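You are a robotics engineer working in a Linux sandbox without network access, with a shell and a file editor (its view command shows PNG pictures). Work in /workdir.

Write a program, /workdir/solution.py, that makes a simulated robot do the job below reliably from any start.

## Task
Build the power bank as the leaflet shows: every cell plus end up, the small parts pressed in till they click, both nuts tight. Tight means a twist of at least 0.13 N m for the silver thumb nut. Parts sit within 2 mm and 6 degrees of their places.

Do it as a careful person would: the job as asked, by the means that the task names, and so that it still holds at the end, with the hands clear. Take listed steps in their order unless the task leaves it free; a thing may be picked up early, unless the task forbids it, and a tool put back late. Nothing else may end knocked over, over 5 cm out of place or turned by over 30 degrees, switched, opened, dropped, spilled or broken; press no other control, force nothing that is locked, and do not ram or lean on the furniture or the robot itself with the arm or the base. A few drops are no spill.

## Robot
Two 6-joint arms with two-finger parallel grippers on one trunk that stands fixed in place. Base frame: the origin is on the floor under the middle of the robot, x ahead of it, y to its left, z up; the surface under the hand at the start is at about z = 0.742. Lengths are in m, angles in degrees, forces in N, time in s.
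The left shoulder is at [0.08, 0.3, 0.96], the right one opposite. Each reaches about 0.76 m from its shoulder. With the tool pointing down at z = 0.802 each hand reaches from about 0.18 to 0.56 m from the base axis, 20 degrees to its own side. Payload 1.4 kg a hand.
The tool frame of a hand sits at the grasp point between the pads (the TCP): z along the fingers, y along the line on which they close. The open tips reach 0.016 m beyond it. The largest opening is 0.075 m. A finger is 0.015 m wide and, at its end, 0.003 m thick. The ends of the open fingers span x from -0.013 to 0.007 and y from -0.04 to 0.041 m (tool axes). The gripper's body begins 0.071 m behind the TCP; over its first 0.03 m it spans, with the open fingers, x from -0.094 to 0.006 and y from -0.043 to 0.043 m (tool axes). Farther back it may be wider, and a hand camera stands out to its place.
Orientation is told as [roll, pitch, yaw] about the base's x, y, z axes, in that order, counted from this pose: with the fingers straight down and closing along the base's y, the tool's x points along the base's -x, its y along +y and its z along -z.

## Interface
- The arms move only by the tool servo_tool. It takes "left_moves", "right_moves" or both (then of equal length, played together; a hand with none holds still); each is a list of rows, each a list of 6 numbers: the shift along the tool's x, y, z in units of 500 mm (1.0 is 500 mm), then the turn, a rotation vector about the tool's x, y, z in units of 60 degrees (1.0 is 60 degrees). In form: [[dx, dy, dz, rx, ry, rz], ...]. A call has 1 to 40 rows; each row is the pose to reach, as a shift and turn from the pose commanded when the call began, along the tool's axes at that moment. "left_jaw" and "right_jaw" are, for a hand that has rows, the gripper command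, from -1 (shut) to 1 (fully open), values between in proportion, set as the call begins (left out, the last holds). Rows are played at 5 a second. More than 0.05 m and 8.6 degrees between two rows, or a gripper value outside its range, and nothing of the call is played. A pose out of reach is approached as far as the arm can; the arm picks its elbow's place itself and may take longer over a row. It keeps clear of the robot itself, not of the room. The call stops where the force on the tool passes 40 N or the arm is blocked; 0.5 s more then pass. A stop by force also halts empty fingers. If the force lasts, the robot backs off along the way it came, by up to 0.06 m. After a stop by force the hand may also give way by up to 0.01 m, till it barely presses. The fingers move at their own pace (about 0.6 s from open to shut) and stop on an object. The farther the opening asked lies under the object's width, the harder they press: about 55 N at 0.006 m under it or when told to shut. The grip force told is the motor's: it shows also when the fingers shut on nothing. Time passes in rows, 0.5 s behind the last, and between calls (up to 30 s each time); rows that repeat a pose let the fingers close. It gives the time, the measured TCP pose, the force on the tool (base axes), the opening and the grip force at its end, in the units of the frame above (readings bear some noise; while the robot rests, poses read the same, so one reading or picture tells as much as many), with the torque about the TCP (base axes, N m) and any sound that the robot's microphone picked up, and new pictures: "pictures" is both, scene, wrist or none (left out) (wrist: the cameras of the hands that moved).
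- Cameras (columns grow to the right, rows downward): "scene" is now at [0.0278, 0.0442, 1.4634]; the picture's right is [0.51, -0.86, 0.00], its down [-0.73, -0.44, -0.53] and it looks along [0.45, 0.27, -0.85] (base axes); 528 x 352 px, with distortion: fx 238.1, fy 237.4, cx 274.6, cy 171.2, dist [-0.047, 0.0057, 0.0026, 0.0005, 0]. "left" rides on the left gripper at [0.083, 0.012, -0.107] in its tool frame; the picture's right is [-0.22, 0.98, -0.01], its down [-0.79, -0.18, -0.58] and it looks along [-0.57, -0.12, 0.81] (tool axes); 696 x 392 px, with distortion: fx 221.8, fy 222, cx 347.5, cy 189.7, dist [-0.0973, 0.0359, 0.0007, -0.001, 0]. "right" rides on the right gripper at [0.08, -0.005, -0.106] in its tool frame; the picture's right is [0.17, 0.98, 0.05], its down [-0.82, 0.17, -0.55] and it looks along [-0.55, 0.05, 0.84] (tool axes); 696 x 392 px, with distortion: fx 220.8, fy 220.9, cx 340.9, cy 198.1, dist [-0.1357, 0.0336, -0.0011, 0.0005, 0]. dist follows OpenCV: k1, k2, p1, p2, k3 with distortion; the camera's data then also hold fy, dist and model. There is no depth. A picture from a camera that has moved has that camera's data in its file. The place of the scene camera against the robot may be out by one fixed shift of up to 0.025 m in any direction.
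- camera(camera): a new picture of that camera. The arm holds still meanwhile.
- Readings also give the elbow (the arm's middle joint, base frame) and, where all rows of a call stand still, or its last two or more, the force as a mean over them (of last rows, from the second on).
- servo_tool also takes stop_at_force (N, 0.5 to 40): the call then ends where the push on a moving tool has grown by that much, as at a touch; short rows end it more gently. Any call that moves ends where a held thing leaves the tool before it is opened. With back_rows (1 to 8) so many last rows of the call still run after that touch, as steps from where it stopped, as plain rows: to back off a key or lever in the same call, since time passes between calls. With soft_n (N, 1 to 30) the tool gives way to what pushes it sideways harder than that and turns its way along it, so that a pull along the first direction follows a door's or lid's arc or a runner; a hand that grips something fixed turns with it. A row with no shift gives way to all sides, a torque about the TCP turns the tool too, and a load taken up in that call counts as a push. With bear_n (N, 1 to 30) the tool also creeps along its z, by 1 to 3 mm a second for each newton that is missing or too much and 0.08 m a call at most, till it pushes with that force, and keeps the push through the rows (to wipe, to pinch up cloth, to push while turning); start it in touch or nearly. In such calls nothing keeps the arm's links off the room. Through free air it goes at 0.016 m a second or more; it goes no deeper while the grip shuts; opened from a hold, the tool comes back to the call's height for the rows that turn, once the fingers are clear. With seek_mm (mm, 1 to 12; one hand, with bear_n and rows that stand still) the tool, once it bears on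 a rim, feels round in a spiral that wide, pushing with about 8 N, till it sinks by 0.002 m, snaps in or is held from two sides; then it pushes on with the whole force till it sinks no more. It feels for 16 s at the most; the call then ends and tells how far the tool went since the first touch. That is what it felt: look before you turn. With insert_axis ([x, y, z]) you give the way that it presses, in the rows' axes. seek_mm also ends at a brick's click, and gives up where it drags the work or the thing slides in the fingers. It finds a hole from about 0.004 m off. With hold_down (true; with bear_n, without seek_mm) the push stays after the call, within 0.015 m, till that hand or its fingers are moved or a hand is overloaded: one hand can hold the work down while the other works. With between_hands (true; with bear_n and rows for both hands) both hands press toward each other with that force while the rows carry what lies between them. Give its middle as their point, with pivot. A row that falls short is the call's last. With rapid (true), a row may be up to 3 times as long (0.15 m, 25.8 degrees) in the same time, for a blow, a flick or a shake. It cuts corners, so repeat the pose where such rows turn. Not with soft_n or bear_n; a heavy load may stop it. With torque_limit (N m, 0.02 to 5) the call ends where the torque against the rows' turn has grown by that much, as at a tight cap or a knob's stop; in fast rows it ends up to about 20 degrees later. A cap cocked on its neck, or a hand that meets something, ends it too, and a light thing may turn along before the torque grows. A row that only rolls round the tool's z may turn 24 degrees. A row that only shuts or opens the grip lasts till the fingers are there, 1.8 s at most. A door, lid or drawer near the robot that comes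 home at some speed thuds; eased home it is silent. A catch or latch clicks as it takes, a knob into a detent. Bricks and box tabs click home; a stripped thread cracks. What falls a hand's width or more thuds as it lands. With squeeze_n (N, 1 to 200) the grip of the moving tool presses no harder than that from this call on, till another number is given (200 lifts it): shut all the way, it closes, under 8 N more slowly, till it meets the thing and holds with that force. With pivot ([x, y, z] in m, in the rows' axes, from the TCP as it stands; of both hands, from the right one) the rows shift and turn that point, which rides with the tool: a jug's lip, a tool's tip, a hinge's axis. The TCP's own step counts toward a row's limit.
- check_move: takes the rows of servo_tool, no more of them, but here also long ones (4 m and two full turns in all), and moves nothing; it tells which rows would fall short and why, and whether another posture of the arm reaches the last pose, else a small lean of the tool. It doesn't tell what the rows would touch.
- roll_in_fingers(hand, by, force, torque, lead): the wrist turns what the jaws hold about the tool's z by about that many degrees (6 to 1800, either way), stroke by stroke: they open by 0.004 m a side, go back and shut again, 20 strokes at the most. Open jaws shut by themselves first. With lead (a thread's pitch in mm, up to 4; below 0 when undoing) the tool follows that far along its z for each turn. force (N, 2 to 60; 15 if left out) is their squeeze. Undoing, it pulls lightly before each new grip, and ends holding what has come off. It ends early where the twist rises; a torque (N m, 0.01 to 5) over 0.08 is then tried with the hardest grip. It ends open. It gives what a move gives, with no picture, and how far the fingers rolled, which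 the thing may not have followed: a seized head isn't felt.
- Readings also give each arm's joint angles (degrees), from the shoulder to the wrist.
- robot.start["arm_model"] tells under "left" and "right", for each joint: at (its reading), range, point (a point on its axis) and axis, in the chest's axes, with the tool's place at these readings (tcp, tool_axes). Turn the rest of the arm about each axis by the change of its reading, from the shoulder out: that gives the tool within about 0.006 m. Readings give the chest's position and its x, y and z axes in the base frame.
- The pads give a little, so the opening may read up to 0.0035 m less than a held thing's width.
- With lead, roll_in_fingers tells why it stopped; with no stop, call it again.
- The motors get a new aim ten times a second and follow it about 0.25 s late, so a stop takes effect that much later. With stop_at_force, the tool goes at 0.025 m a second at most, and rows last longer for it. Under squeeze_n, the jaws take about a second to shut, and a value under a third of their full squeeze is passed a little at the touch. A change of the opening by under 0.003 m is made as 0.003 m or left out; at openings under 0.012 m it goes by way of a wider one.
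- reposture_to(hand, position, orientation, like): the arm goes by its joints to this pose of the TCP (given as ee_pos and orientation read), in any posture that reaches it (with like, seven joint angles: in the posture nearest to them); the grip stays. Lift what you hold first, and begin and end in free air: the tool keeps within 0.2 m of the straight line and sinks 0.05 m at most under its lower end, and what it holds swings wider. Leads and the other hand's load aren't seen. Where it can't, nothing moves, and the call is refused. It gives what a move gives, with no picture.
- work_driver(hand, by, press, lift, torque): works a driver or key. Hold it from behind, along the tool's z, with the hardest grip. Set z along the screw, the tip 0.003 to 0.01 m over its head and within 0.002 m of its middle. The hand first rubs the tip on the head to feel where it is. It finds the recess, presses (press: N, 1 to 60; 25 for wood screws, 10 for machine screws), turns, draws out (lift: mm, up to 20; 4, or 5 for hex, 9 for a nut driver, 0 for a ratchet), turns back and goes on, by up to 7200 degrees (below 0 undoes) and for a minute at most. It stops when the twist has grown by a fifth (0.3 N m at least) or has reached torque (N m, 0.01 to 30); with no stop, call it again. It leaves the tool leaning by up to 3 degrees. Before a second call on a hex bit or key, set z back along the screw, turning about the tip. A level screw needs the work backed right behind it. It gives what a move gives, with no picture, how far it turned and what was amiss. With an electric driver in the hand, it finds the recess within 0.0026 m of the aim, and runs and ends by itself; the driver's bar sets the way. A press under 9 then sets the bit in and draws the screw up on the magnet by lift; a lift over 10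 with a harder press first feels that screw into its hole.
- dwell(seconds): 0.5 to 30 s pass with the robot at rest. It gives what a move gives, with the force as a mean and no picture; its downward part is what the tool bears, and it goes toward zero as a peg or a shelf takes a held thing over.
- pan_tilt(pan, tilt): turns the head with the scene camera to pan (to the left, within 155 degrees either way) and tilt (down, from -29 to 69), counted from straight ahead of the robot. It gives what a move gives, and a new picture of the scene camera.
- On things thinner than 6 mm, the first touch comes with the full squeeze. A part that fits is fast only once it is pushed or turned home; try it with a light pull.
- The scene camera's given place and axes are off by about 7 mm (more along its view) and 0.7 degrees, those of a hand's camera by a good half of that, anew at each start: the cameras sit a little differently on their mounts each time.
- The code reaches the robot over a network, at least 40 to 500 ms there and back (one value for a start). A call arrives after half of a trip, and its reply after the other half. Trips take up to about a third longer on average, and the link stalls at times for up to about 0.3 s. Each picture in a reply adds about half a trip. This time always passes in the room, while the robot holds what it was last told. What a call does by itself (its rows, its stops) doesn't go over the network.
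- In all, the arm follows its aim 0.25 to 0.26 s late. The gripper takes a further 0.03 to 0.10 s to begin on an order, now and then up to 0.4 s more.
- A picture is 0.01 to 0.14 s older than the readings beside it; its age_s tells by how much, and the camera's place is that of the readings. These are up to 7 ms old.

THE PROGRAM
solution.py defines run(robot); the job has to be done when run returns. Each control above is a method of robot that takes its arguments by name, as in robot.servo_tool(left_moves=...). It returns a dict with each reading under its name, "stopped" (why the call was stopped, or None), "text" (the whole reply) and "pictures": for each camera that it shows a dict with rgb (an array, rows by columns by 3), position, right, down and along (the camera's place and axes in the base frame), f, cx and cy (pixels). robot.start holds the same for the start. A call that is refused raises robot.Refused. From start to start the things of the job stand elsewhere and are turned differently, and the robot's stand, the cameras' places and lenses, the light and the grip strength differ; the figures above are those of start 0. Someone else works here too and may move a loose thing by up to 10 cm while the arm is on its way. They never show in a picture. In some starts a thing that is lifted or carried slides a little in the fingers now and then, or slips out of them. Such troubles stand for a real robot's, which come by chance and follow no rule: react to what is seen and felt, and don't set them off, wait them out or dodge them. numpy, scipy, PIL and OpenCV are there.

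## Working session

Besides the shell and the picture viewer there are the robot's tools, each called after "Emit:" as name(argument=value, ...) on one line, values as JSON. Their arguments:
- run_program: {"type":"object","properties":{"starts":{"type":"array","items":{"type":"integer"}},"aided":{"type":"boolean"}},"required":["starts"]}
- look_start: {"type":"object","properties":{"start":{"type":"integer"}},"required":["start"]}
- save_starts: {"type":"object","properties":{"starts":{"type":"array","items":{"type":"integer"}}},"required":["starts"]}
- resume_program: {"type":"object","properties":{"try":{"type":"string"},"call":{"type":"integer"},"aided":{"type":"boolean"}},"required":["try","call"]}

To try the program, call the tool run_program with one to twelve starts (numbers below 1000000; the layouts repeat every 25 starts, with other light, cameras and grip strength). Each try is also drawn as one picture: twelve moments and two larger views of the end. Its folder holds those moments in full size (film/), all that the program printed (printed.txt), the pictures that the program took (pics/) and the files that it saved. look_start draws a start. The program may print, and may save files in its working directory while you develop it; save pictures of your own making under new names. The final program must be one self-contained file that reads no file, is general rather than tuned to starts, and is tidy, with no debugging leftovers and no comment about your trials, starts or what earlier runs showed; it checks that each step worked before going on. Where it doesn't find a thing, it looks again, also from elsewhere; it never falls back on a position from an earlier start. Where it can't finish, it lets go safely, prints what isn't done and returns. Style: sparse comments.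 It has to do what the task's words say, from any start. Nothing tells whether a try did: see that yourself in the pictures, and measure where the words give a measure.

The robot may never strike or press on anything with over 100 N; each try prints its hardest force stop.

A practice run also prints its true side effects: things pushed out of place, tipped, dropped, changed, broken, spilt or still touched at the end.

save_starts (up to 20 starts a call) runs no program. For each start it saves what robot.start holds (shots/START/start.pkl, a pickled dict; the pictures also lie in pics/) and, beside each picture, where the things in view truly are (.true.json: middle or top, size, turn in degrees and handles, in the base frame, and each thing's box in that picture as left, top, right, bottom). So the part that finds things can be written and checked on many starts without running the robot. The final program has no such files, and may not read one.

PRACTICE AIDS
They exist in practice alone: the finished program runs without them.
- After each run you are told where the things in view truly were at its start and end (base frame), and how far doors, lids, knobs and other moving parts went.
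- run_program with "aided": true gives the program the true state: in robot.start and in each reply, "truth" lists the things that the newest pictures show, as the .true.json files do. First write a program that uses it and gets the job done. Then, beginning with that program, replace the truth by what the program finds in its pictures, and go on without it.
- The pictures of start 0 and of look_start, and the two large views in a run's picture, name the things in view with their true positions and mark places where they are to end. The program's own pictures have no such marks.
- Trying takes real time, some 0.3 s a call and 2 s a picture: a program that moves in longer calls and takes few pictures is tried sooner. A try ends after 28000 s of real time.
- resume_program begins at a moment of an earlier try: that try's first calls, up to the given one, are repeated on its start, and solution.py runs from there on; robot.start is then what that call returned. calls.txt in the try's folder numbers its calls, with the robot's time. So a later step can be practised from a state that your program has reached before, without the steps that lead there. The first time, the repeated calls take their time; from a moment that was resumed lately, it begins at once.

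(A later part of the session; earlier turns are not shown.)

```bash
cd /workdir; sed -n 244,281p src/60_grasp.py; cat src/40_arm.py src/50_rig.py
```

```text
        """Steers by the wrist alone, which moves finest, till the miss is within the tolerance."""
        for k in range(5):
            now = miss(arm.q)
            trace("    trim", now / MM, round(arm.view.support))
            if abs(now).max() < tolerance * (1 + 0.15 * k):
                break
            J = np.array([(miss(arm.q + step) - now) * 1000 for step in np.diag(WRIST_ONLY) / 1000]).T
            step = np.linalg.solve(J.T @ J + 1e-4 * np.eye(6), -J.T @ now) * (0.7 if k else 0.95)
            self.follow(arm, arm.shiver(arm.aim + np.clip(step, -1.5 * DEG, 1.5 * DEG), WRIST_ONLY))
            self.look(arm)

    def line_up(self, arm, goal, tolerance, hover=3.5 * MM):
        """Brings the held part to where the shoulder alone can lower it into the pose; returns the aim for that."""
        held = arm.held

        def landing(q):
            return arm.swung(q, (goal - arm.tool_at(q) @ arm.grip)[2, 3])

        def miss(q):
            return aside(held.shape, arm.tool_at(landing(q)) @ arm.grip, goal)

        self.settle(arm, arm.swung(arm.joints(goal @ inv(arm.grip)), hover),
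                    lambda: max(abs(miss(arm.q)).max(), abs(held.T[2, 3] - goal[2, 3] - hover)) / (2.5 * MM))
        self.trim(arm, miss, tolerance)
        return arm.aim + landing(arm.q) - arm.q

    def lower(self, arm, touch, height):
        """Lowers the shoulder past the aim for a touch, against its friction, till the tool has sunk by the height."""
        down, level = arm.swung(arm.q, -MM) - arm.q, arm.tool[2, 3] - height
        for lead in DEG * np.array([0.9, 1.25, 1.6]):
            self.follow(arm, np.linspace(arm.aim, touch + 4 * down + lead * SHOULDER_ONLY, 7))
            if arm.tool[2, 3] < level + 0.7 * MM:
                break

    def enter(self, arm, seat, entry, play, attempt):
        """Lines the held part up over its seat, whose mouth is at the height entry, and tells whether it went in."""
        held, goal = arm.held, seat.at(entry)



# ---------------------------------------------------------------- moving an arm

SHOULDER_ONLY, WRIST_ONLY = np.eye(6)[1], np.arange(6) > 2


class Arm:
    """An arm driven joint by joint. Its angles are true ones, unless they are called readings."""

    STICTION = DEG * np.array([0.4, 1.0, -0.9, 0.65, 0.6, 0.55])
    DRAG = DEG * np.array([0.25, 0.9, 0.5, 0.5, 0.45, 0.38])
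    STIFFNESS = np.array([75, 70, 70, 15, 10, 10])

    def __init__(self, robot, side):
        self.robot, self.side, self.outward = robot, side, 1 if side == "left" else -1
        self.base = np.array([0.06, 0.3 * self.outward, 0.96])
        self.read(robot.start)
        self.command, self.aim = self.read_pose, self.reading
        self.calibration = Calibration(self.base, inv(self.read_pose) @ camera_pose(robot.start["pictures"][side]))
        self.lens = Lens(robot.start["pictures"][side])
        self.bias, self.residual = DEG * np.array([0, -0.25, 0, 0, 0, 0]), np.eye(4)
        self.held, self.grip, self.width, self.heard, self.view = None, None, 0.0, "", None
        self.rest, self.partner, self.sure_grip = self.reading, None, None

    def read(self, reply):
        angles, s = DEG * np.array(reply[self.side + "_joint angles"]), -self.outward
        self.reading = (angles[[0, 1, 3, 4, 5, 6]] - [0, 0, 0, 0, np.pi / 2, 0]) * [s, 1, 1, 1, s, s]
        R = Rotation.from_euler("xyz", reply[self.side + "_orientation"], degrees=True).as_matrix()
        self.read_pose = pose(R * [-1, 1, -1], reply[self.side + "_ee_pos"])
        self.gap = reply[self.side + "_finger_gap"]
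        self.force, self.torque = np.array(reply[self.side + "_force"]), np.array(reply[self.side + "_ft_torque"])

    @property
    def clicked(self):
        return "snap" in self.heard or "click" in self.heard

    @property
    def q(self):
        return self.reading + self.calibration.error(self.reading)

    @property
    def tool(self):
        return self.tool_at(self.q)

    def tool_at(self, q):
        return self.calibration.stand @ forward(self.base, q) @ self.residual

    def joints(self, T):
        return inverse(self.base, inv(self.calibration.stand) @ T @ inv(self.residual))

    def beside(self, centre, aside=55, distance=0.245, lean=10, turn=0, z=1.0):
        """The joints for a pose whose bearing lies outward of the centre's; left to itself, the pose of rest."""
        s = self.outward
        bearing = s * min(s * np.arctan2(*(centre - self.base)[1::-1]) + aside * DEG, (55 if distance < 0.25 else 40) * DEG)
        place = (*(self.base + distance * rot(2, bearing)[:, 0])[:2], z)
        return self.joints(pose(tool_axes(bearing + s * turn * DEG, lean * DEG), place))

    def room(self, q):
        return np.minimum(joint_room(q), joint_room(q - self.calibration.values[:6]))

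    def aim_for(self, q):
        return q - self.calibration.error(q - self.calibration.values[:6]) + self.bias

    def line(self, T, step=6 * MM):
        """Joint angles along a straight way of the tool."""
        move = offset(self.tool, T)
        count = int(max(norm(move[:3]), 0.15 * norm(move[3:])) / step) + 1
        return self.joints(self.tool @ nudges(np.linspace(0 * move, move, count + 1)[1:]))

    def towards(self, T):
        """The small joint step that brings the tool to the pose, damped where the arm is stretched."""
        weights = np.repeat([1, 0.15], 3)
        J = jacobian(self.base, self.q) * weights[:, None]
        error = (offset(self.tool, T).reshape(2, 3) @ self.tool[:3, :3].T).ravel() * weights
        return np.linalg.solve(J.T @ J + 0.025 ** 2 * np.eye(6), J.T @ error)

    def swung(self, q, height):
        """The joints after the shoulder alone has raised the tool."""
        return q + SHOULDER_ONLY * height / jacobian(self.base, q)[2, 1]

    def yielding(self, q, point, force):
        """How far the aims must lie beyond the joints to exert the force at the point."""
        return force @ jacobian(self.base, q, point)[:3] / self.STIFFNESS

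    def hand(self, gap=None, load=None):
        """Balls that cover the hand, its camera and a load, in the tool's frame."""
        shape, grip = load or (self.held and self.held.shape, self.grip)
        parts = [gripper_balls(round(self.gap if gap is None else gap, 3)), moved(self.calibration.mount, CAMERA_BALLS)]
        return np.concatenate(parts + ([moved(grip, shape.balls())] if shape else []))

    def balls(self, q, hand):
        T, joints, _ = chain(self.base, q)
        links = [np.c_[np.linspace(joints[k], joints[k + 1], 6), [radius] * 6] for k, radius in ((1, 0.06), (2, 0.06), (3, 0.05))]
        return moved(self.calibration.stand, np.concatenate(links + [moved(T @ self.residual, hand)]))

    def play(self, aims, gap=None, **options):
        """Sends the motors through the given aims; returns why that was cut short, if it was."""
        steps, self.view = [(self.aim, self.command)], None
        for aim in aims:
            start, move = steps[-1][0], offset(steps[-1][1], forward(self.base, aim))
            count = int(max(norm(move[:3]) / 0.028, norm(move[3:]) / (8 * DEG), abs(aim - start)[:5].max() / (4 * DEG))) + 1
            steps += [(a, forward(self.base, a)) for a in np.linspace(start, aim, count + 1)[1:]]
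        if gap is not None:
            options[self.side + "_jaw"] = float(np.clip(gap / 0.0375 - 1, -1, 1))
        for k in range(1, len(steps), 40):
            rows = [(offset(self.command, T) / np.repeat([0.5, 60 * DEG], 3)).tolist() for _, T in steps[k:k + 40]]
            reply = self.robot.servo_tool(**{self.side + "_moves": rows}, **options)
            self.aim, self.command = steps[k:k + 40][-1]
            self.read(reply)
            self.heard += str(reply.get("heard") or "")
            if reply["stopped"] or "out of reach" in reply["text"]:
                trace("STOP", reply["stopped"], reply["text"].partition("out of reach")[2][:150])
                self.let_up(reply)
                return reply["stopped"] or f"the {self.side} arm fell short"
        return None

    def let_up(self, reply):
        """Commands the pose that is read, so that the command is known again."""
        for arm in (self, self.partner)[:2 if reply["stopped"] else 1]:
            arm.read(reply)
            arm.aim, arm.command = arm.reading, arm.read_pose
        with contextlib.suppress(self.robot.Refused):
            self.read(self.robot.reposture_to(hand=self.side, position=reply[self.side + "_ee_pos"],
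                                              orientation=reply[self.side + "_orientation"],
                                              like=reply[self.side + "_joint angles"]))

    def trail(self, path):
        """Aims that lead the joints along the path in spite of their friction."""
        path = np.array([self.q, *path])
        leads = self.DRAG * np.tanh((path[1:] - path[np.maximum(np.arange(len(path) - 1) - 4, 0)]) / (0.3 * DEG))
        return [self.aim_for(q) + lead for q, lead in zip(path[1:], leads)]

    def shiver(self, aim, joints=1.0, size=2.2, count=14):
        """A fading shiver, which leaves sticky joints at their aim."""
        return [aim + k * self.STICTION * joints for k in np.linspace(size, 0.6, count) * (-1) ** np.arange(count)] + [aim]

    def stir(self, aim, size, count=24):
        """A trembling of all joints about the aim, by which a part finds its way in."""
        swell = size * np.sin(np.linspace(0.5, np.pi, count)) ** 0.5
        phases = np.arange(count)[:, None] * [1.3, 3.1, 2.6, 1.9, 1.5, 2.2] + RANDOM.uniform(0, 7, 6)
        return aim + swell[:, None] * np.sin(phases) * self.STICTION * [0.7, 1, 0.7, 1, 1, 1]

    def picture(self):
        picture = self.robot.camera(camera=self.side)["pictures"][self.side]
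        return View(picture, self.calibration, self.reading, self.gap)


# ---------------------------------------------------------------- two arms in the room

class Rig:
    """Moves both arms clear of things and of each other, and looks with their cameras."""

    CRUISE, CHEST_EDGE = 0.135, (0.145, 0.965)
    # Bearing from the work, distance from the shoulder, lean, turn and height of the first looks.
    SURVEY = [(55, 0.30, 5, 0, 0.93), (45, 0.46, 30, -20, 0.96), (22, 0.50, 25, -60, 0.92), (10, 0.42, -10, -95, 0.92),
              (20, 0.33, 0, 0, 0.98), (0, 0.36, 10, 50, 0.92), (-8, 0.46, 15, 85, 0.92), (-20, 0.45, 25, 35, 0.96),
              (0, 0.52, 40, 10, 0.925), (8, 0.40, 25, -10, 0.92)]

    def __init__(self, robot):
        self.robot, self.arms, self.scene = robot, [Arm(robot, side) for side in ("left", "right")], None
        self.arms[1].partner, self.arms[0].partner = self.arms
        self.last_seen, self.unsure, self.focus = None, [], None

    def work_centre(self, ahead):
        """Roughly the middle of the work, which lies to the left of the large blue mat."""
        view = View(self.robot.camera(camera="scene")["pictures"]["scene"])
        tone = (view.rgb + 4.0) / np.median(view.rgb[100:250, 150:380] + 4.0, axis=(0, 1))
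        v, u = np.nonzero((tone[..., 2] > 1.6 * tone[..., 0]) & (tone[..., 2] > 0.5))
        blue = view.on_level(np.c_[u, v], TABLE_GUESS)
        blue = blue[norm((blue - ahead)[:, :2]) < 0.45]
        if len(blue) < 300:
            return ahead
        mat = np.median(blue, axis=0)
        return mat + 0.2 * rot(2, 0.6 * np.arctan2(mat[1], mat[0]))[:, 1]

    def survey(self, centre, take):
        """Views from high over the whole work, which both arms take in turn from their rests."""
        views = []
        for arm in self.arms:
            for place in self.SURVEY:
                arm.play([arm.aim_for(arm.beside(centre, *place))] * 3, gap=0.02)
                views.append(take(arm))
            arm.play([arm.aim_for(arm.rest)])
        return views

    def clearance(self, arm, q, hand, skip=()):
        balls = arm.balls(q, hand)
        from_chest = (norm(np.maximum(balls[6:, [0, 2]] - self.CHEST_EDGE, 0)) - balls[6:, 3]).min()
        return min(from_chest, self.scene.clearance(balls, (*skip, *(a.held for a in self.arms))))

    @staticmethod
    def distance_from(arm):
        """A function that tells how far sets of balls are from the arm."""
        theirs = arm.balls(arm.q, arm.hand())
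        large, tree = theirs[theirs[:, 3] > 0.02], cKDTree(theirs[:, :3])

        def distance(points, radii):
            to_large = (cdist(points.reshape(-1, 3), large[:, :3]) - large[:, 3]).min(1).reshape(points.shape[:-1])
            return (np.minimum(to_large, tree.query(points, distance_upper_bound=0.13)[0] - 8 * MM) - radii).min(-1)

        return distance

    def apart(self, arm, hand):
        """A function that tells how far the arm would be from the other one."""
        distance, few = self.distance_from(arm.partner), np.r_[hand[::4], hand[hand[:, 3] > 0.02]]

        def apart(q):
            balls = arm.balls(q, few)
            return distance(balls[:, :3], balls[:, 3])

        return apart

    def rise(self, arm, q, hand, skip=()):
        """A way up to the cruising height, as straight as reach and room allow."""
        path, wanted = [q], min(self.clearance(arm, q, hand, skip), 0.012)
        choices = sorted(itertools.product((1, 0.5), (0, 0.3, 0.7, 1.2, -0.5), (0, 0.6, -0.6), (0, 2, 4, -3)),
                         key=lambda c: 1 - c[0] + abs(c[1]) + 2 * abs(c[2]) + abs(c[3]) / 3)
        while len(path) < 25:
            T = arm.tool_at(path[-1])
            if (moved(T, hand) @ [0, 0, 1, -1]).min() > self.scene.level + self.CRUISE:
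                break
            inward, step, best = unit((arm.base - T[:3, 3]) * [1, 1, 0]), min(4 + 2 * len(path), 20) * MM, (-9, None)
            side = np.cross(UP, inward)
            for up, back, aside, lean in choices:
                turn = about(T[:3, 3], cv2.Rodrigues(side * lean * step)[0])
                q = arm.joints(shift(*step * (up * UP + back * inward + aside * side)) @ turn @ T)
                if arm.room(q) >= min(arm.room(path[-1]), 2 * DEG):
                    best = max(best, (self.clearance(arm, q, hand, skip), q), key=lambda item: item[0])
                    if best[0] > wanted - 0.5 * MM:
                        break
            if best[1] is None:
                best = wanted, path[-1] - 2 * step * SHOULDER_ONLY
            wanted = min(max(wanted, best[0] - 4 * MM), 0.012)
            path.append(best[1])
        return path

    def route(self, arm, goal, hand, skip):
        """A free way for the arm, as the part that leaves the work and the rest, or None."""
        def between(a, b):
            return list(np.linspace(a, b, int(abs(b - a).max() / (2.4 * DEG)) + 2)[1:])

        def free(q):
            return (apart(q) > distance and (moved(arm.tool_at(q), hand) @ [0, 0, 1, -1]).min() > self.scene.level + 0.05
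                    and self.clearance(arm, q, hand) > room)

        apart = self.apart(arm, hand)
        distance = min(0.045, apart(arm.q) - 2 * MM)
        up, down = (list(itertools.takewhile(lambda q: apart(q) > distance, self.rise(arm, q, balls, skip)))
                    for q, balls in ((arm.q, arm.hand()), (goal, hand)))
        if not down or not up:
            return None
        room = min(0.02, self.clearance(arm, up[-1], hand) - 2 * MM) if goal is arm.rest else 0.02
        goals = [(q, down[:k][::-1]) for k, q in enumerate(down) if free(q)]
        tucked = [q + share * (arm.rest - q) * [0, 1, 1, 1, 1, 0] for q in (up[-1], down[-1]) for share in (0.2, 0.5, 1)]
        around = [q + RANDOM.normal(0, size * DEG, 6) for q in (up[-1], down[-1]) for size in np.linspace(4, 25, 15)]
        nodes = (goals or [(down[-1], down[:-1][::-1])]) + [(q, None) for q in tucked + around if arm.room(q) > 0 and free(q)]
        starts = [k for k, q in enumerate(up) if free(q)] or [len(up) - 1]
        queue, reached, order = [], set(), itertools.count()

        def expand(cost, first, path):
            for k, (q, tail) in enumerate(nodes):
                total = cost + norm(q - (first + path)[-1])
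                heapq.heappush(queue, (total + norm(q - goal), next(order), total, k, first, path))

        for k in starts:
            expand(norm(up[k] - up[0]), up[:k + 1], [])
        while queue:
            _, _, cost, k, first, path = heapq.heappop(queue)
            steps = between((first + path)[-1], nodes[k][0])
            if k not in reached and all(map(free, steps[:-1])):
                if nodes[k][1] is not None:
                    return first[1:], path + steps + nodes[k][1]
                reached.add(k)
                expand(cost, first, path + steps)
        return None

    def travel(self, arm, goal, gap=None, skip=()):
        hand, other = arm.hand(gap), arm.partner
        way = self.route(arm, goal, hand, skip)
        if way is None and goal is not arm.rest:
            for mover in (other, arm)[::1 if self.route(other, other.rest, other.hand(), ()) else -1]:
                if way is None:
                    self.park(mover)
                    way = self.route(arm, goal, hand, skip)
        if way is None:
            raise Trouble(f"the {arm.side} arm finds no free way")
        up, onward = way
        if up and gap is not None:
            self.follow(arm, arm.trail(up))
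            up = []
        aims = arm.trail(up + onward)
        self.follow(arm, aims + aims[-1:], gap=gap)

    def follow(self, arm, aims, **options):
        arm.partner.view = None
        stopped = arm.play(aims, **options)
        if arm.held and arm.gap < 0.6 * arm.width:
            thing, arm.held = arm.held, None
            thing.T = arm.tool @ arm.grip
            self.lose(thing, "slipped out of the fingers")
        if stopped:
            raise Trouble(stopped)

    def lose(self, thing, how):
        self.scene.things.remove(thing)
        self.last_seen = thing.middle
        raise Trouble(f"the {thing} {how}")

    def make_room(self, arm, path):
        if min(map(self.apart(arm, arm.hand()), path)) < 0.04:
            self.park(arm.partner)

    def park(self, arm):
        self.travel(arm, arm.rest)

    def look(self, arm):
        """A placed view from where the arm stands; it also tells where the hand truly is."""
        if arm.view is None:
            view = arm.view = arm.picture()
            view.mask_hand(2)
            self.scene.landmarks.place(view)
            view.cov = view.cov + np.diag(np.repeat([0.05 * MM, 0.02 * DEG], 3) ** 2)
            if self.focus and view.support < 40:
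                anchor(view, self.focus, [thing for thing in self.scene.things if thing is not self.focus])
            arm.residual = inv(arm.calibration.stand @ forward(arm.base, arm.q)) @ view.tool
        if arm.held:
            arm.held.T = arm.tool @ arm.grip
        arm.view.hands = self.hand_planes(arm.partner)
        return arm.view

    @staticmethod
    def hand_planes(arm):
        camera = apply(arm.calibration.mount, corners((-0.024, -0.024, -0.04), (0.024, 0.07, 0))[[0, 2, 4, 6, 1, 3, 5, 7]])
        return hull_planes(apply(arm.tool, np.r_[hand_hulls(arm.gap), [camera]])) + [0, 0, 0, 0.5 * MM]

    def watch(self, arm, points, eyes=(), slopes=(25, 60), near=0.13, skip=()):
        """Brings the arm's camera to where it sees the points well, across the sight of the given eyes."""
        middle, lens, hand = points.mean(0), arm.lens, arm.hand()
        own = hull_planes(hand_hulls(arm.gap)) + [0, 0, 0, 8 * MM]
        solids = np.concatenate([self.hand_planes(arm.partner)] + [
            thing.shape.planes(thing.T) - [0, 0, 0, MM] for thing in self.scene.things
            if thing not in skip and norm(thing.middle - middle) < 0.15 + thing.radius])
        lean, turn, roll, distance, u, v = RANDOM.uniform((-15, -180, -25, near, 0.15, 0.12), (55, 180, 25, 0.4, 0.85, 0.85), (12000, 6)).T
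        R = tool_axes(turn * DEG, lean * DEG, roll * DEG)
        sights = apply(arm.calibration.mount, unit(lens.rays(np.c_[u, v] * lens.size)) * distance[:, None])
        tools = np.r_[[arm.tool], pose(R, middle - (R @ sights[..., None])[..., 0])]
        q, cameras = arm.joints(tools), tools @ arm.calibration.mount
        ways = cameras[:, :3, 3] - middle
        slope = np.arcsin(unit(ways)[:, 2]) / DEG
        worth = (arm.room(q) > 5 * DEG) * np.exp(-abs(slope - np.clip(slope, *slopes)) / 15) / np.maximum(norm(ways), near)
        for eye in eyes:
            worth *= norm(np.cross(unit(ways), unit(eye - middle)))
        worth *= (tools[:, 2, 3] > self.scene.level + 0.075) * np.where(np.arange(len(q)), 1, 1.3)
        best, apart, order = (0.0, None), self.apart(arm, hand), np.argsort(-worth)[:np.count_nonzero(worth)][:3000]
        few = np.r_[hand[::40], hand[hand[:, 3] > 0.02], [(*-HAND, 0.05)]]
        spots = apply(tools[order], few[:, :3])
        order = order[(self.distance_from(arm.partner)(spots, few[:, 3]) > 0.065 - 0.02 * (order == 0))
                      & ~self.scene.inside(spots - 0.02 * UP, None).any(-1)]
        for k in order[:500]:
            if worth[k] <= best[0]:
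                break
            uv, eye = lens.project(apply(inv(cameras[k]), points)), cameras[k, :3, 3]
            seen = (abs(uv / lens.size - 0.5) < 0.45).all(1) & ~hidden(eye, points, solids)
            seen &= ~hidden(arm.calibration.mount[:3, 3], apply(inv(tools[k]), points), own)
            if (worth[k] * seen.mean() > best[0] and self.clearance(arm, q[k], hand) > 0.025 - 0.01 * (k == 0)
                    and apart(q[k]) > 0.06 - 0.015 * (k == 0)):
                best = worth[k] * seen.mean(), k
        if best[1] is None:
            return False
        if best[1]:
            self.travel(arm, q[best[1]])
        return True
```

```bash
cd /workdir; cat src/25_fit.py src/30_scene.py
```

```text
# ---------------------------------------------------------------- fitting shapes to pictures

def nudges(twists):
    return pose(Rotation.from_rotvec(twists[:, 3:]).as_matrix(), twists[:, :3])


def blockers(view, thing, others):
    """The solids of all that may stand between the camera and the thing."""
    sight, planes = thing.middle - view.eye, [view.hands]
    for other in others:
        along = np.clip((other.middle - view.eye) @ sight / (sight @ sight), 0, 1)
        if other is not thing and norm(view.eye + along * sight - other.middle) < other.radius + along * thing.radius:
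            planes.append(other.shape.planes(other.T) - [0, 0, 0, 0.3 * MM])
    return np.concatenate(planes)


def outline(view, thing, others):
    """The edge points that the view should show, in the thing's frame, with their directions and weights."""
    points, tangents, weights = thing.shape.edges_seen(thing.T, view.eye)
    world = apply(thing.T, points)
    k = (view.room(view.project(world)) > 1) & ~hidden(view.eye, world, blockers(view, thing, others))
    return points[k], tangents[k], weights[k]


def across(view, T, points, tangents):
    uv = view.project(apply(T, points))
    along = unit(view.project(apply(T, points + 0.2 * MM * tangents)) - uv)
    return uv, along[..., ::-1] * [1, -1]


def edge_offsets(view, T, points, tangents, reach):
    """For each edge point: its pixel, the normal there, and how far along it the picture's edge lies."""
    uv, normals = across(view, T, points, tangents)
    along, steps = normals[:, ::-1] * [1, -1], np.arange(-reach - 1, reach + 1.1, 0.5)
    taps = uv[:, None, None] + steps[:, None, None] * normals[:, None, None] + [[-1], [0], [1]] * along[:, None, None]
    colours = sample(view.tone, taps, cv2.INTER_CUBIC)
    profile = colours.mean(2)
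    slope = norm(profile[:, 2:] - profile[:, :-2])
    before, peak, after, steps = slope[:, :-2], slope[:, 1:-1], slope[:, 2:], steps[2:-2]
    contrast = peak / (profile[:, 2:-2].mean(2) + 0.25)
    valid = (peak > before) & (peak >= after) & (contrast > 0.03)
    valid &= peak > 0.7 * norm(colours[:, 2:-2, 2] - colours[:, 2:-2, 0])
    # A picture's edge belongs to the nearest of the shape's edges.
    apart = points - points[:, None]
    lengthwise = (apart * tangents[:, None]).sum(-1)
    gaps = uv @ normals.T - (uv * normals).sum(1)
    beside = ((abs(uv @ along.T - (uv * along).sum(1)) < 2.5).T & (abs(normals @ normals.T) > 0.9)
              & (norm(apart) ** 2 - lengthwise ** 2 > (0.9 * MM) ** 2))
    left, right = (np.where(beside & (side * gaps.T > 0), side * gaps.T, 99).min(1, initial=99) for side in (-1, 1))
    merit = valid * contrast / (contrast + 0.1) * np.exp(-(steps / reach) ** 2)
    merit *= (steps > -left[:, None] / 2) & (steps < right[:, None] / 2)
    k = np.arange(len(uv)), merit.argmax(1)
    found = steps[k[1]] + 0.25 * (after[k] - before[k]) / np.maximum(2 * peak[k] - after[k] - before[k], 1e-6)
    sureness = (merit[k] > 0) * contrast[k] / (contrast[k] + 0.06)
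    return uv, normals, np.where(merit[k] > 0, found, 0), sureness, np.clip(np.minimum(left, right) / 2 - 0.8, 0.05, 1)


def fit(things, views, others=(), reaches=(3, 2, 1.5), loose_views=False, rescale=False):
    """Moves the things, and the views if they are loose, within their doubt till the edges agree."""
    bodies = list(things) + (list(views) if loose_views else [])
    starts, size = [body.T for body in bodies], 6 * len(bodies)
    prior = linalg.block_diag(*[np.linalg.inv(body.cov) for body in bodies], 1e3 if rescale else 1e14)
    for reach in reaches:
        groups = []
        for thing, view in itertools.product(things, views):
            points, tangents, weights = outline(view, thing, {*others, *things})
            if len(points) > 3:
                uv, normals, found, sureness, plain = edge_offsets(view, thing.T, points, tangents, reach)
                groups.append((thing, view, points / thing.shape.scale, uv + normals * found[:, None], normals,
                               weights * plain, sureness))
        for _ in range(3):
            H = prior.copy()
            g = prior @ np.r_[np.concatenate([offset(start, body.T) for start, body in zip(starts, bodies)]), 0]
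            tally = {thing: np.array([0, 1e-9]) for thing in things}
            for thing, view, points, goals, normals, weights, sureness in groups:
                world = apply(thing.T, points * thing.shape.scale)
                error = ((view.project(world) - goals) * normals).sum(1)
                pull = (view.slopes(world, MM * np.eye(3)) @ normals[..., None])[..., 0] / MM
                J = np.zeros((len(error), size + 1))
                J[:, -1] = (pull * (world - thing.T[:3, 3])).sum(1)
                for body, sign in ((thing, 1), (view, -1))[:1 + loose_views]:
                    own, k = sign * pull @ body.T[:3, :3], 6 * bodies.index(body)
                    J[:, k:k + 6] = np.c_[own, np.cross(apply(inv(body.T), world), own)]
                w = weights * sureness / (1 + (3 * error / reach) ** 2)
                w /= 0.25 ** 2 * (1 + w.sum() / 40)
                H, g = H + (J.T * w) @ J, g + (J.T * w) @ error
                tally[thing] += (weights * (sureness > 0) * (abs(error) < 0.8)).sum(), weights.sum()
            step = -np.linalg.solve(H, g)
            for body, twist in zip(bodies, step[:size].reshape(-1, 6)):
                body.T = body.T @ nudge(twist)
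            for shape in {thing.shape for thing in things} if rescale else ():
                shape.scale *= 1 + step[-1]
    for k, thing in enumerate(things):
        thing.agreement, thing.seen = tally[thing][0] / tally[thing][1], tally[thing][1]
        thing.scatter = np.sqrt(np.diag(np.linalg.inv(H))[6 * k:6 * k + 6])


def likeness(thing, views, others, colour_weight=0.8):
    """A function that rates poses near the thing's present one by edges and colours."""
    sights = []
    for view in views:
        planes, spots = blockers(view, thing, others), {}
        for colour, points in thing.shape.spots_seen(thing.T, view.eye).items():
            world = apply(thing.T, points)
            shown = (view.room(view.project(world)) > 0) & ~hidden(view.eye, world, planes)
            if shown.any():
                spots[colour] = points[shown]
        points, tangents, weights = outline(view, thing, others)
        few = np.s_[::len(points) // 90 + 1]
        sights.append((view, points[few], tangents[few], weights[few] ** 2, spots))

    def rate(poses, slack):
        edges, total, colours = np.zeros(len(poses)), 8.0, collections.defaultdict(list)
        for view, points, tangents, weights, spots in sights:
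            uv, normals = across(view, poses, points, tangents)
            x, y = normals[..., 0], normals[..., 1]
            field = sample(view.edge_field(slack * view.lens.f[0] / norm(thing.middle - view.eye)), uv)
            edges += np.clip(field[..., 0] * (x * x - y * y) + field[..., 1] * 2 * x * y, 0, 1) @ weights
            total += weights.sum()
            for colour, points in spots.items():
                colours[colour].append(view.shows(colour, view.project(apply(poses, points))))
        shares = [(shown.sum(1) + 1) / (shown.shape[1] + 1.3) for shown in map(np.hstack, colours.values())] or [0]
        return edges / total * (1 - colour_weight * (1 - np.prod(shares, axis=0) ** (1 / len(shares))))

    return rate


def search(thing, views, others=(), count=200, colour_weight=0.8):
    """Finds the best pose within the thing's doubt, from coarse to fine, and returns its rating."""
    rate, root = likeness(thing, views, others, colour_weight), np.linalg.cholesky(thing.cov)
    slack = max(norm(root[:3]).max(), 0.7 * thing.radius * norm(root[3:]).max())
    best, spread = np.zeros((1, 6)), 1.0
    while True:
        trials = np.r_[best, best[RANDOM.integers(len(best), size=count)] + spread * RANDOM.normal(size=(count, 6))]
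        ratings = rate(thing.T @ nudges(trials @ root.T), 0.6 * slack * spread)
        best = trials[np.argsort(0.003 * norm(trials) ** 2 - ratings)[:count // 20]]
        spread *= 0.55
        if slack * spread < 0.3 * MM:
            break
    thing.T = thing.T @ nudge(root @ best[0])
    return rate(thing.T[None], 0)[0]


def anchor(view, thing, others):
    """Corrects the pose of a view that shows few landmarks by a thing whose place is known."""
    trial, seen = Thing(thing.shape, thing.T), inv(thing.T) @ view.T
    trial.cov = adjoint(seen) @ view.cov @ adjoint(seen).T * (1 + 20 / (1 + view.support))
    if view.support < 12 and search(trial, [view], others, 400) > 0.3:
        view.T = thing.T @ inv(trial.T) @ view.T
    fit([Thing(thing.shape, thing.T).doubt(0.2, 0.1, 0.01, 0.2)], [view], others, loose_views=True)


def best_views(views, thing, count):
    box = apply(thing.T, corners(*thing.shape.bounds()))
    worth = np.array([(view.room(view.project(box)) > 0).mean() ** 2 * view.lens.f[0] / norm(view.eye - thing.middle)
                      for view in views])
    ways, chosen = unit(np.array([view.eye for view in views]) - thing.middle), []
    while len(chosen) < count and worth.max() > 0:
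        chosen.append(views[worth.argmax()])
        worth = worth * np.minimum(norm(ways - ways[worth.argmax()]) / 0.6, 1) ** 0.3
    return chosen


def polarity(cell, views, others):
    """Votes for the cell's top being its plus end, which has a reddish spot in a white ring; the other end is plain."""
    shifts, votes = np.array(list(itertools.product(np.arange(-2, 2.1, 0.8), repeat=3))) * [1, 1, 2], 0.0
    for view, end in itertools.product(views, (1, -1)):
        pattern = np.r_[1.2 * compass(4), 5.7 * compass(8)] + (32.5 + 32.5 * end) * UP
        disc, discs = (apply(cell.T, cell.shape.scale * (pattern + by)) for by in (0, shifts[:, None]))
        size = end * unit(view.eye - disc[0]) @ cell.T[:3, 2] * view.lens.f[0] * MM / norm(view.eye - disc[0])
        if size > 0.42 and view.room(view.project(disc)).all() and not hidden(view.eye, disc, blockers(view, cell, others)).any():
            tint = np.log(sample(view.tone, view.project(discs)) + 0.06) @ [1, -1.5, 0]
            votes += end * size * np.clip(10 * (tint[:, :4].mean(1) - tint[:, 4:].max(1)).max() - 1.7, -1, 2)
    return votes


# ---------------------------------------------------------------- finding things

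def table_tilt(points):
    """The rotation that makes the flat patches near each other lie level."""
    steps = (points[:, None] - points).reshape(-1, 3)
    steps, slope = steps[(norm(steps) < 0.12) & (abs(steps[:, 2]) < 4 * MM)], np.zeros(2)
    for tolerance in np.geomspace(2 * MM, 0.4 * MM, 40):
        weighted = steps[:, :2] * np.exp(-((steps[:, 2] - steps[:, :2] @ slope) / tolerance) ** 2 / 2)[:, None]
        slope = np.linalg.solve(weighted.T @ steps[:, :2], weighted.T @ steps[:, 2])
    return Rotation.from_rotvec([-slope[1], slope[0], 0]).as_matrix()


def leaning_boards(points, level):
    """The leaflets, as solid slabs fitted to the landmarks above the table."""
    points, boards = points[points[:, 2] > level + 0.035], []
    while len(points) > 30 and len(boards) < 2:
        a, b, c = points[RANDOM.integers(len(points), size=(3, 400))]
        normals = unit(np.cross(b - a, c - a))
        near = (abs(points @ normals.T - (a * normals).sum(1)) < 3 * MM) & (abs(abs(normals[:, 2]) - 0.5) < 0.3)
        on = near[:, near.sum(0).argmax()]
        if on.sum() < 25:
            break
        on &= norm(points - np.median(points[on], axis=0)) < 0.3
        middle = points[on].mean(0)
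        normal = np.linalg.svd(points[on] - middle, full_matrices=False)[2][2]
        normal = normal * np.sign(normal[2])
        side = unit(np.cross(UP, normal))
        T = pose(np.c_[side, np.cross(normal, side), normal], middle)
        left, right = np.percentile((points[on] - middle) @ side, (0.5, 99.5)) / MM
        boards.append(Thing(Shape("leaflet").solid(-250, 0, right - left + 50, 440, ((left + right) / 2, 0)), T))
        points = points[boards[-1].shape.distance(T, points) > 0.03]
    return boards


def fence(shoulder, work):
    """A bound to the left of the shoulder and the work, short of the room's wall."""
    way = (work - shoulder)[:2]
    T = pose(rot(2, np.arctan2(way[1], way[0]) + np.arcsin(min(0.26 / norm(way), 1))), shoulder)
    return Thing(Shape("wall").solid(-300, 500, 1000, 200, (300, 320)), T)


class Mosaic:
    """How well the views agree on colours and edges, at each place over the table."""

    PITCH, BORDER = 2.5 * MM, 50

    def __init__(self, views, low, high):
        self.views, self.maps = views, collections.OrderedDict()
        self.grid = np.stack(np.meshgrid(*(np.arange(a, b, self.PITCH) for a, b in zip(low, high))), -1)

    def blend(self, z, values, power):
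        coarse = self.grid[::4, ::4] + 1.5 * self.PITCH
        points, votes, total = np.dstack([coarse, np.full(coarse.shape[:2], z)]), 0, 4.0
        for view in self.views:
            uv, weight = (cv2.resize(a.astype("f"), None, fx=4, fy=4)[:len(self.grid), :self.grid.shape[1]]
                          for a in (view.project(points), norm(points - view.eye) ** -power))
            weight = np.atleast_3d(weight * (view.room(uv) > 0))
            votes, total = votes + weight * np.atleast_3d(values(view, uv)), total + weight
        return votes / total

    def layer(self, cue, z):
        z = round(z / (4 * MM)) * 4 * MM
        if (cue, z) not in self.maps:
            if cue in COLOURS:
                layer = self.blend(z, lambda view, uv: view.shows(cue, uv), 2)[..., 0]
            else:
                tone = np.log(self.blend(z, lambda view, uv: sample(view.rgb, uv) / view.calibration.white.astype("f"), 4) + 0.2)
                slope = cv2.Scharr(tone, -1, 1, 0, scale=1 / 32) + 1j * cv2.Scharr(tone, -1, 0, 1, scale=1 / 32)
                layer = (slope ** 2).sum(2) / ((abs(slope) ** 2).sum(2) + 0.002)
            self.maps[cue, z] = np.pad(layer, self.BORDER)
            if len(self.maps) > 30:
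                self.maps.popitem(last=False)
        self.maps.move_to_end((cue, z))
        return self.maps[cue, z]

    def at(self, cue, points):
        return sample(self.layer(cue, points[0, 2]), (points[:, :2] - self.grid[0, 0]) / self.PITCH + self.BORDER)

    def share(self, cue, points, weights=None):
        rows, columns = self.grid.shape[:2]
        cells = (points[:, :2] / self.PITCH).round().astype(int) + self.BORDER
        parts = (self.layer(cue, z)[v:v + rows, u:u + columns] for (u, v), z in zip(cells, points[:, 2]))
        return sum(parts if weights is None else map(np.multiply, parts, weights.tolist())).real / len(points)

    def candidates(self, shape, rests, count):
        """The likeliest poses of the shape, which lies as in one of the rests, turned about the vertical."""
        best, which, poses = np.zeros(self.grid.shape[:2], "f"), np.zeros(self.grid.shape[:2], int), []
        for rest in rests:
            spots = {colour: points for colour, points in shape.spots_seen(rest, rest[:3, 3] + UP).items() if colour != "dim"}
            edges, tangents, weights = shape.edges_seen(rest, rest[:3, 3] + 0.2 * UP)
            few = np.s_[::len(edges) // 40 + 1]
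            turns = 1 if shape.round and abs(rest[2, 2]) > 0.9 else 24 if Thing(shape, rest).radius < 0.03 else 60
            for angle in np.arange(turns if spots else 0) * 2 * np.pi / turns:
                T = spin(2, angle) @ rest
                shares = [self.share(colour, apply(T, points)) + 0.1 for colour, points in spots.items()]
                score = np.prod(shares, axis=0) ** (1 / len(shares)) - 0.1
                normals = tangents[few] @ T[:3, :3].T @ [1j, 1, 0]
                score *= 0.1 + np.maximum(self.share("edges", apply(T, edges[few]), normals ** 2 * weights[few] / weights.mean()), 0)
                which[score > best], best = len(poses), np.maximum(best, score)
                poses.append(T)
        v, u = np.nonzero((best == cv2.dilate(best, np.ones((9, 9)))) & (best > max(0.02, 0.2 * best.max())))
        cells = sorted(zip(v, u), key=best.__getitem__, reverse=True)[:count]
        return [Thing(shape, shift(*self.grid[cell]) @ poses[which[cell]], best[cell]) for cell in cells]


def resting(shape, R, z):
    box = corners(*shape.bounds()) @ R.T
    return pose(R, (*-box.mean(0)[:2], z - box[:, 2].min()))


def merit(thing):
    return thing.rating * (1 if thing.upright else 0.9)


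class Scene:
    """The table, the holder, the parts and what else stands about."""

    AREA = (0.1, -0.7), (0.85, 0.85)

    def __init__(self, views):
        self.views, self.shapes, self.things, self.risers = list(views), make_shapes(), [], []
        self.level, self.landmarks = rough_alignment(views), Landmarks()
        self.add_landmarks(views, UP, self.level + np.arange(-0.02, 0.036, 0.002))
        stand = about(np.array([0.5, 0, self.level]), table_tilt(self.landmarks.points))
        self.landmarks = Landmarks()
        for view in views:
            view.T, view.calibration.stand = stand @ view.T, stand
            view.mask_hand(2)
        self.add_landmarks(views, UP, self.level + np.arange(-0.02, 0.036, 0.002))
        facing = rot(2, -12 * DEG) @ rot(1, -55 * DEG) @ UP
        self.add_landmarks(views, facing, facing @ [0.75, 0, self.level] + np.arange(-0.15, 0.15, 0.003))
        self.boards = leaning_boards(self.landmarks.points, self.level)
        balance_white(views, self.level)

    def add_landmarks(self, views, normal, depths):
        for view in views:
            nearest = sorted(self.views, key=lambda other: norm(other.eye - view.eye))
            self.landmarks.extend(view, nearest[1:11], normal, depths)
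        for _ in range(2):
            self.landmarks.refine(self.views)

    def named(self, name):
        return [thing for thing in self.things if thing.shape.name == name]

    def loose(self, name=None):
        return [t for t in self.things if t.shape.name in ([name] if name else PARTS) and t not in self.stack]

    def clearance(self, balls, skip=(), table=True, room=0.03):
        if table:
            heights = balls @ [0, 0, 1, -1] - self.level
            low = balls[heights < room + 0.02]
            to_clutter = self.clutter.query(low[:, :3], distance_upper_bound=0.08)[0] - low[:, 3] - 0.01
            room = min(heights.min(), to_clutter.min(initial=room))
        for thing in self.things + self.boards + self.risers:
            near = balls[norm(balls[:, :3] - thing.middle) - balls[:, 3] < thing.radius + room]
            if len(near) and thing not in skip:
                room = min(room, (thing.shape.distance(thing.T, near[:, :3]) - near[:, 3]).min())
        return room

    def inside(self, points, skip):
        hit = np.zeros(points.shape[:-1], bool)
        for thing in {*self.things, *self.boards, *self.risers} - {skip}:
            near = norm(points - thing.middle) < thing.radius
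            hit[near] |= thing.shape.distance(thing.T, points[near]) < 0
        return hit

    def free_spots(self, thing):
        """Places on the bare table and on the risers where the thing may be set down."""
        room = max(thing.shape.bounds()[1, :2]) * 0.8
        cells = np.argwhere(self.bare[::8, ::8] > room) * 8 * Mosaic.PITCH
        places = [(*(self.AREA[0] + cell[::-1]), self.level) for cell in cells]
        places = [p for p in places if self.clearance(np.array([[*p, 0]]) + [0, 0, 0.01, 0], [thing], False, 1) > room + 0.015]
        places += [riser.T[:3, 3] for riser in self.risers if min(riser.radius / thing.radius, 1) > 0.3
                   and self.clearance(moved(riser.T, np.zeros((1, 4))), [thing, riser], False, 1) > 0.02]
        return pose(p=np.reshape(places, (-1, 3)))

    def map_table(self, mosaic):
        """Notes the bare table about the work, the risers, and where unknown things lie."""
        table, mat = (mosaic.share(colour, np.array([[0, 0, self.level]])) for colour in ("table", "mat"))
        bare = (table > 0.6).astype(np.uint8)
        cells = [(apply(thing.T, corners(*thing.shape.bounds()))[:, :2] - self.AREA[0]) / mosaic.PITCH for thing in self.things]
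        known = cv2.fillConvexPoly(0 * bare, cv2.convexHull(np.concatenate(cells).astype(np.int32)), 1)
        known = cv2.distanceTransform(1 - known, cv2.DIST_L2, 3) * mosaic.PITCH < 0.1
        self.bare = cv2.distanceTransform(bare * known, cv2.DIST_L2, 3) * mosaic.PITCH
        self.risers = [Thing(Shape("riser").solid(-9, 0, *1.15 * thing.shape.bounds()[1, :2] / MM), thing.T)
                       for thing in self.things if thing.T[2, 3] > self.level + 7 * MM and thing.shape.name in ON_RISERS]
        points = mosaic.grid[::4, ::4][cv2.blur(table + mat, (5, 5))[::4, ::4] < 0.25]
        points = np.c_[points, np.full(len(points), self.level + 0.01)]
        self.note_clutter(points[apply(inv(self.holder.T), points)[:, 0] > 0.25])

    def note_clutter(self, points):
        self.clutter = cKDTree(points[np.min([t.shape.distance(t.T, points) for t in self.things], axis=0) > 0.03])

    def move_stack(self, base, before):
        for thing in self.stack:
            if thing is not base:
                thing.T = base.T @ inv(before) @ thing.T

    def is_free(self, thing):
        """Whether the thing is clear of all that is known, and neither on nor under a loose part."""
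        room = max(min(np.subtract(*thing.shape.bounds()[::-1])) / 2 - 3 * MM, MM)
        column = thing.middle + np.arange(-20, 21, 2)[:, None] * MM * UP
        return (all(board.shape.distance(board.T, thing.middle) > -0.02 for board in self.boards)
                and all(other.shape.distance(other.T, column if other in self.loose() else thing.middle).min() > room
                        and norm(other.middle - thing.middle) > 8 * MM for other in self.things if other is not thing))

    def refine(self, thing, views, flat=3.0, height=2.5):
        search(thing.doubt(flat, height, 1, 7), views, self.things)
        fit([thing.doubt(3, height, 1, 4)], views, self.things)
        thing.rating = likeness(thing, views, self.things)(thing.T[None], 0)[0]
        return thing

    def identify(self, thing, views):
        """The best of all the ways in which the thing may lie about its place."""
        shape, found = thing.shape, [thing]
        jitter = pose(p=RANDOM.normal(0, [2 * MM + 0.05 * thing.radius] * 2 + [2 * MM], (40, 3)))
        floor = max(apply(thing.T, corners(*shape.bounds()))[:, 2].min(), self.level + MM)
        others = [other for other in self.things if other is not thing]
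        for R in shape.lies:
            turns = spin(2, np.arange(1 if shape.round and abs(R[2, 2]) > 0.9 else 18) * 20 * DEG)
            trials = [Thing(shape, T) for T in shift(*thing.middle[:2]) @ turns @ resting(shape, R, floor)]
            ratings = [likeness(trial, views[:3], others)(jitter @ trial.T, 1.5 * MM).max() for trial in trials]
            found += [self.refine(trials[k], views, 3 + 50 * thing.radius) for k in np.argsort(ratings)[-2:]]
        evidence = [(merit(t) - 0.2) * sum((outline(view, t, others)[2] ** 2).sum() for view in views) for t in found]
        trace(" lies", thing, [(round(t.T[2, 2]), round(100 * t.rating), round(e)) for t, e in zip(found, evidence)])
        return found[np.argmax(evidence)] if max(evidence) > 0 else max(found, key=merit)

    def open_share(self, thing, mosaic):
        """How much of what lies around the thing is table, mat, wood or something known."""
        ring, ways = apply(thing.T, thing.shape.balls()[:, :3]), compass(12)
        ring = (*thing.middle[:2], ring[:, 2].min()) + ways * (((ring - thing.middle) @ ways.T).max(0) + 8 * MM)[:, None]
        known = np.min([other.shape.distance(other.T, ring) for other in self.things], axis=0) < 6 * MM
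        return np.minimum(known + sum(mosaic.at(colour, ring) for colour in ("table", "mat", "wood")) / 0.7, 1).mean()

    def candidates(self, mosaic, name, wanted, any_lie):
        shape, on_stack = self.shapes[name], max(2 * t.middle[2] - t.T[2, 3] - self.level for t in self.stack[1:] or self.things[1:2]) / MM
        lifts = [11.5] if name in ON_RISERS else [0] if name in ("rack", "sleeve") else [1, 5]
        rests = [resting(shape, R, self.level + lift * MM) for R in shape.lies[:4 if any_lie else 1]
                 for lift in ({*lifts, 1, 5, 18, on_stack} if any_lie else lifts)]
        trials = [t for t in mosaic.candidates(shape, rests, 100) if norm(t.middle - self.holder.middle) < 0.65 and self.is_free(t)]
        scores, found = [thing.rating for thing in trials[:12]], []
        for thing, score in zip(trials, scores):
            trust, views = min(score / min(scores[:wanted]) + 0.2, 1), best_views(mosaic.views, thing, 7)
            if len(views) > 1 and trust > 0.7:
                self.refine(thing, views, 3 + 50 * thing.radius, 4 if any_lie else 2.5)
                found.append((thing, trust * min(self.open_share(thing, mosaic) + 0.15, 1)))
        found.sort(key=lambda item: -merit(item[0]) * item[1])
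        for thing, trust in found[:wanted + 1]:
            if any_lie or thing.radius < 0.025:
                thing = self.identify(thing, best_views(mosaic.views, thing, 7))
            thing.rating *= trust
            yield thing

    def missing(self):
        return {name: count - len(self.named(name)) for name, count in {"rack": 1, **PARTS}.items() if count > len(self.named(name))}

    def find_parts(self, mosaic, any_lie=False, least=0.25):
        """Adds the missing things that the mosaic's views show, and returns them."""
        known = len(self.things)
        for name, wanted in self.missing().items():
            found = sorted(self.candidates(mosaic, name, wanted, any_lie), key=merit, reverse=True)
            trace("found", [(t, round(100 * merit(t))) for t in found])
            for thing in found:
                if merit(thing) > least + 0.07 * (not thing.upright) and name in self.missing() and self.is_free(thing):
                    self.things.append(thing)
        return self.things[known:]

    def find_holder(self, mosaic):
        shape, best = self.shapes["holder in jig"], (0.3, None, None)
        rests = [shift(z=self.level + z) for z in np.arange(-12, 12, 4) * MM]
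        for trial, scale in itertools.product(mosaic.candidates(shape, rests, 3), (0.95 * MM, MM, 1.05 * MM)):
            shape.scale, thing = scale, Thing(shape, trial.T)
            views = best_views(mosaic.views, thing, 6)
            best = max(best, (search(thing.doubt(3, 4, 0.05, 4), views), thing, scale), key=lambda item: item[0])
        trace("holder", best)
        if best[1] is None:
            raise Trouble("the cell holder is not to be seen")
        _, both, shape.scale = best
        mosaic.maps.clear()
        views = best_views(mosaic.views, both, 14)
        fit([both.doubt(3, 3, 0.05, 3)], views, (), (3, 2, 2, 1.5), rescale=True)
        for other in self.shapes.values():
            other.scale = shape.scale
        self.level = both.T[2, 3] - 7.5 * shape.scale
        self.holder, jig = (Thing(self.shapes[name], both.T).doubt(1, 0.2, 0.05, 1) for name in ("holder", "jig"))
        self.things, self.stack = [self.holder, jig], [self.holder]
        fit(self.things, views)
```

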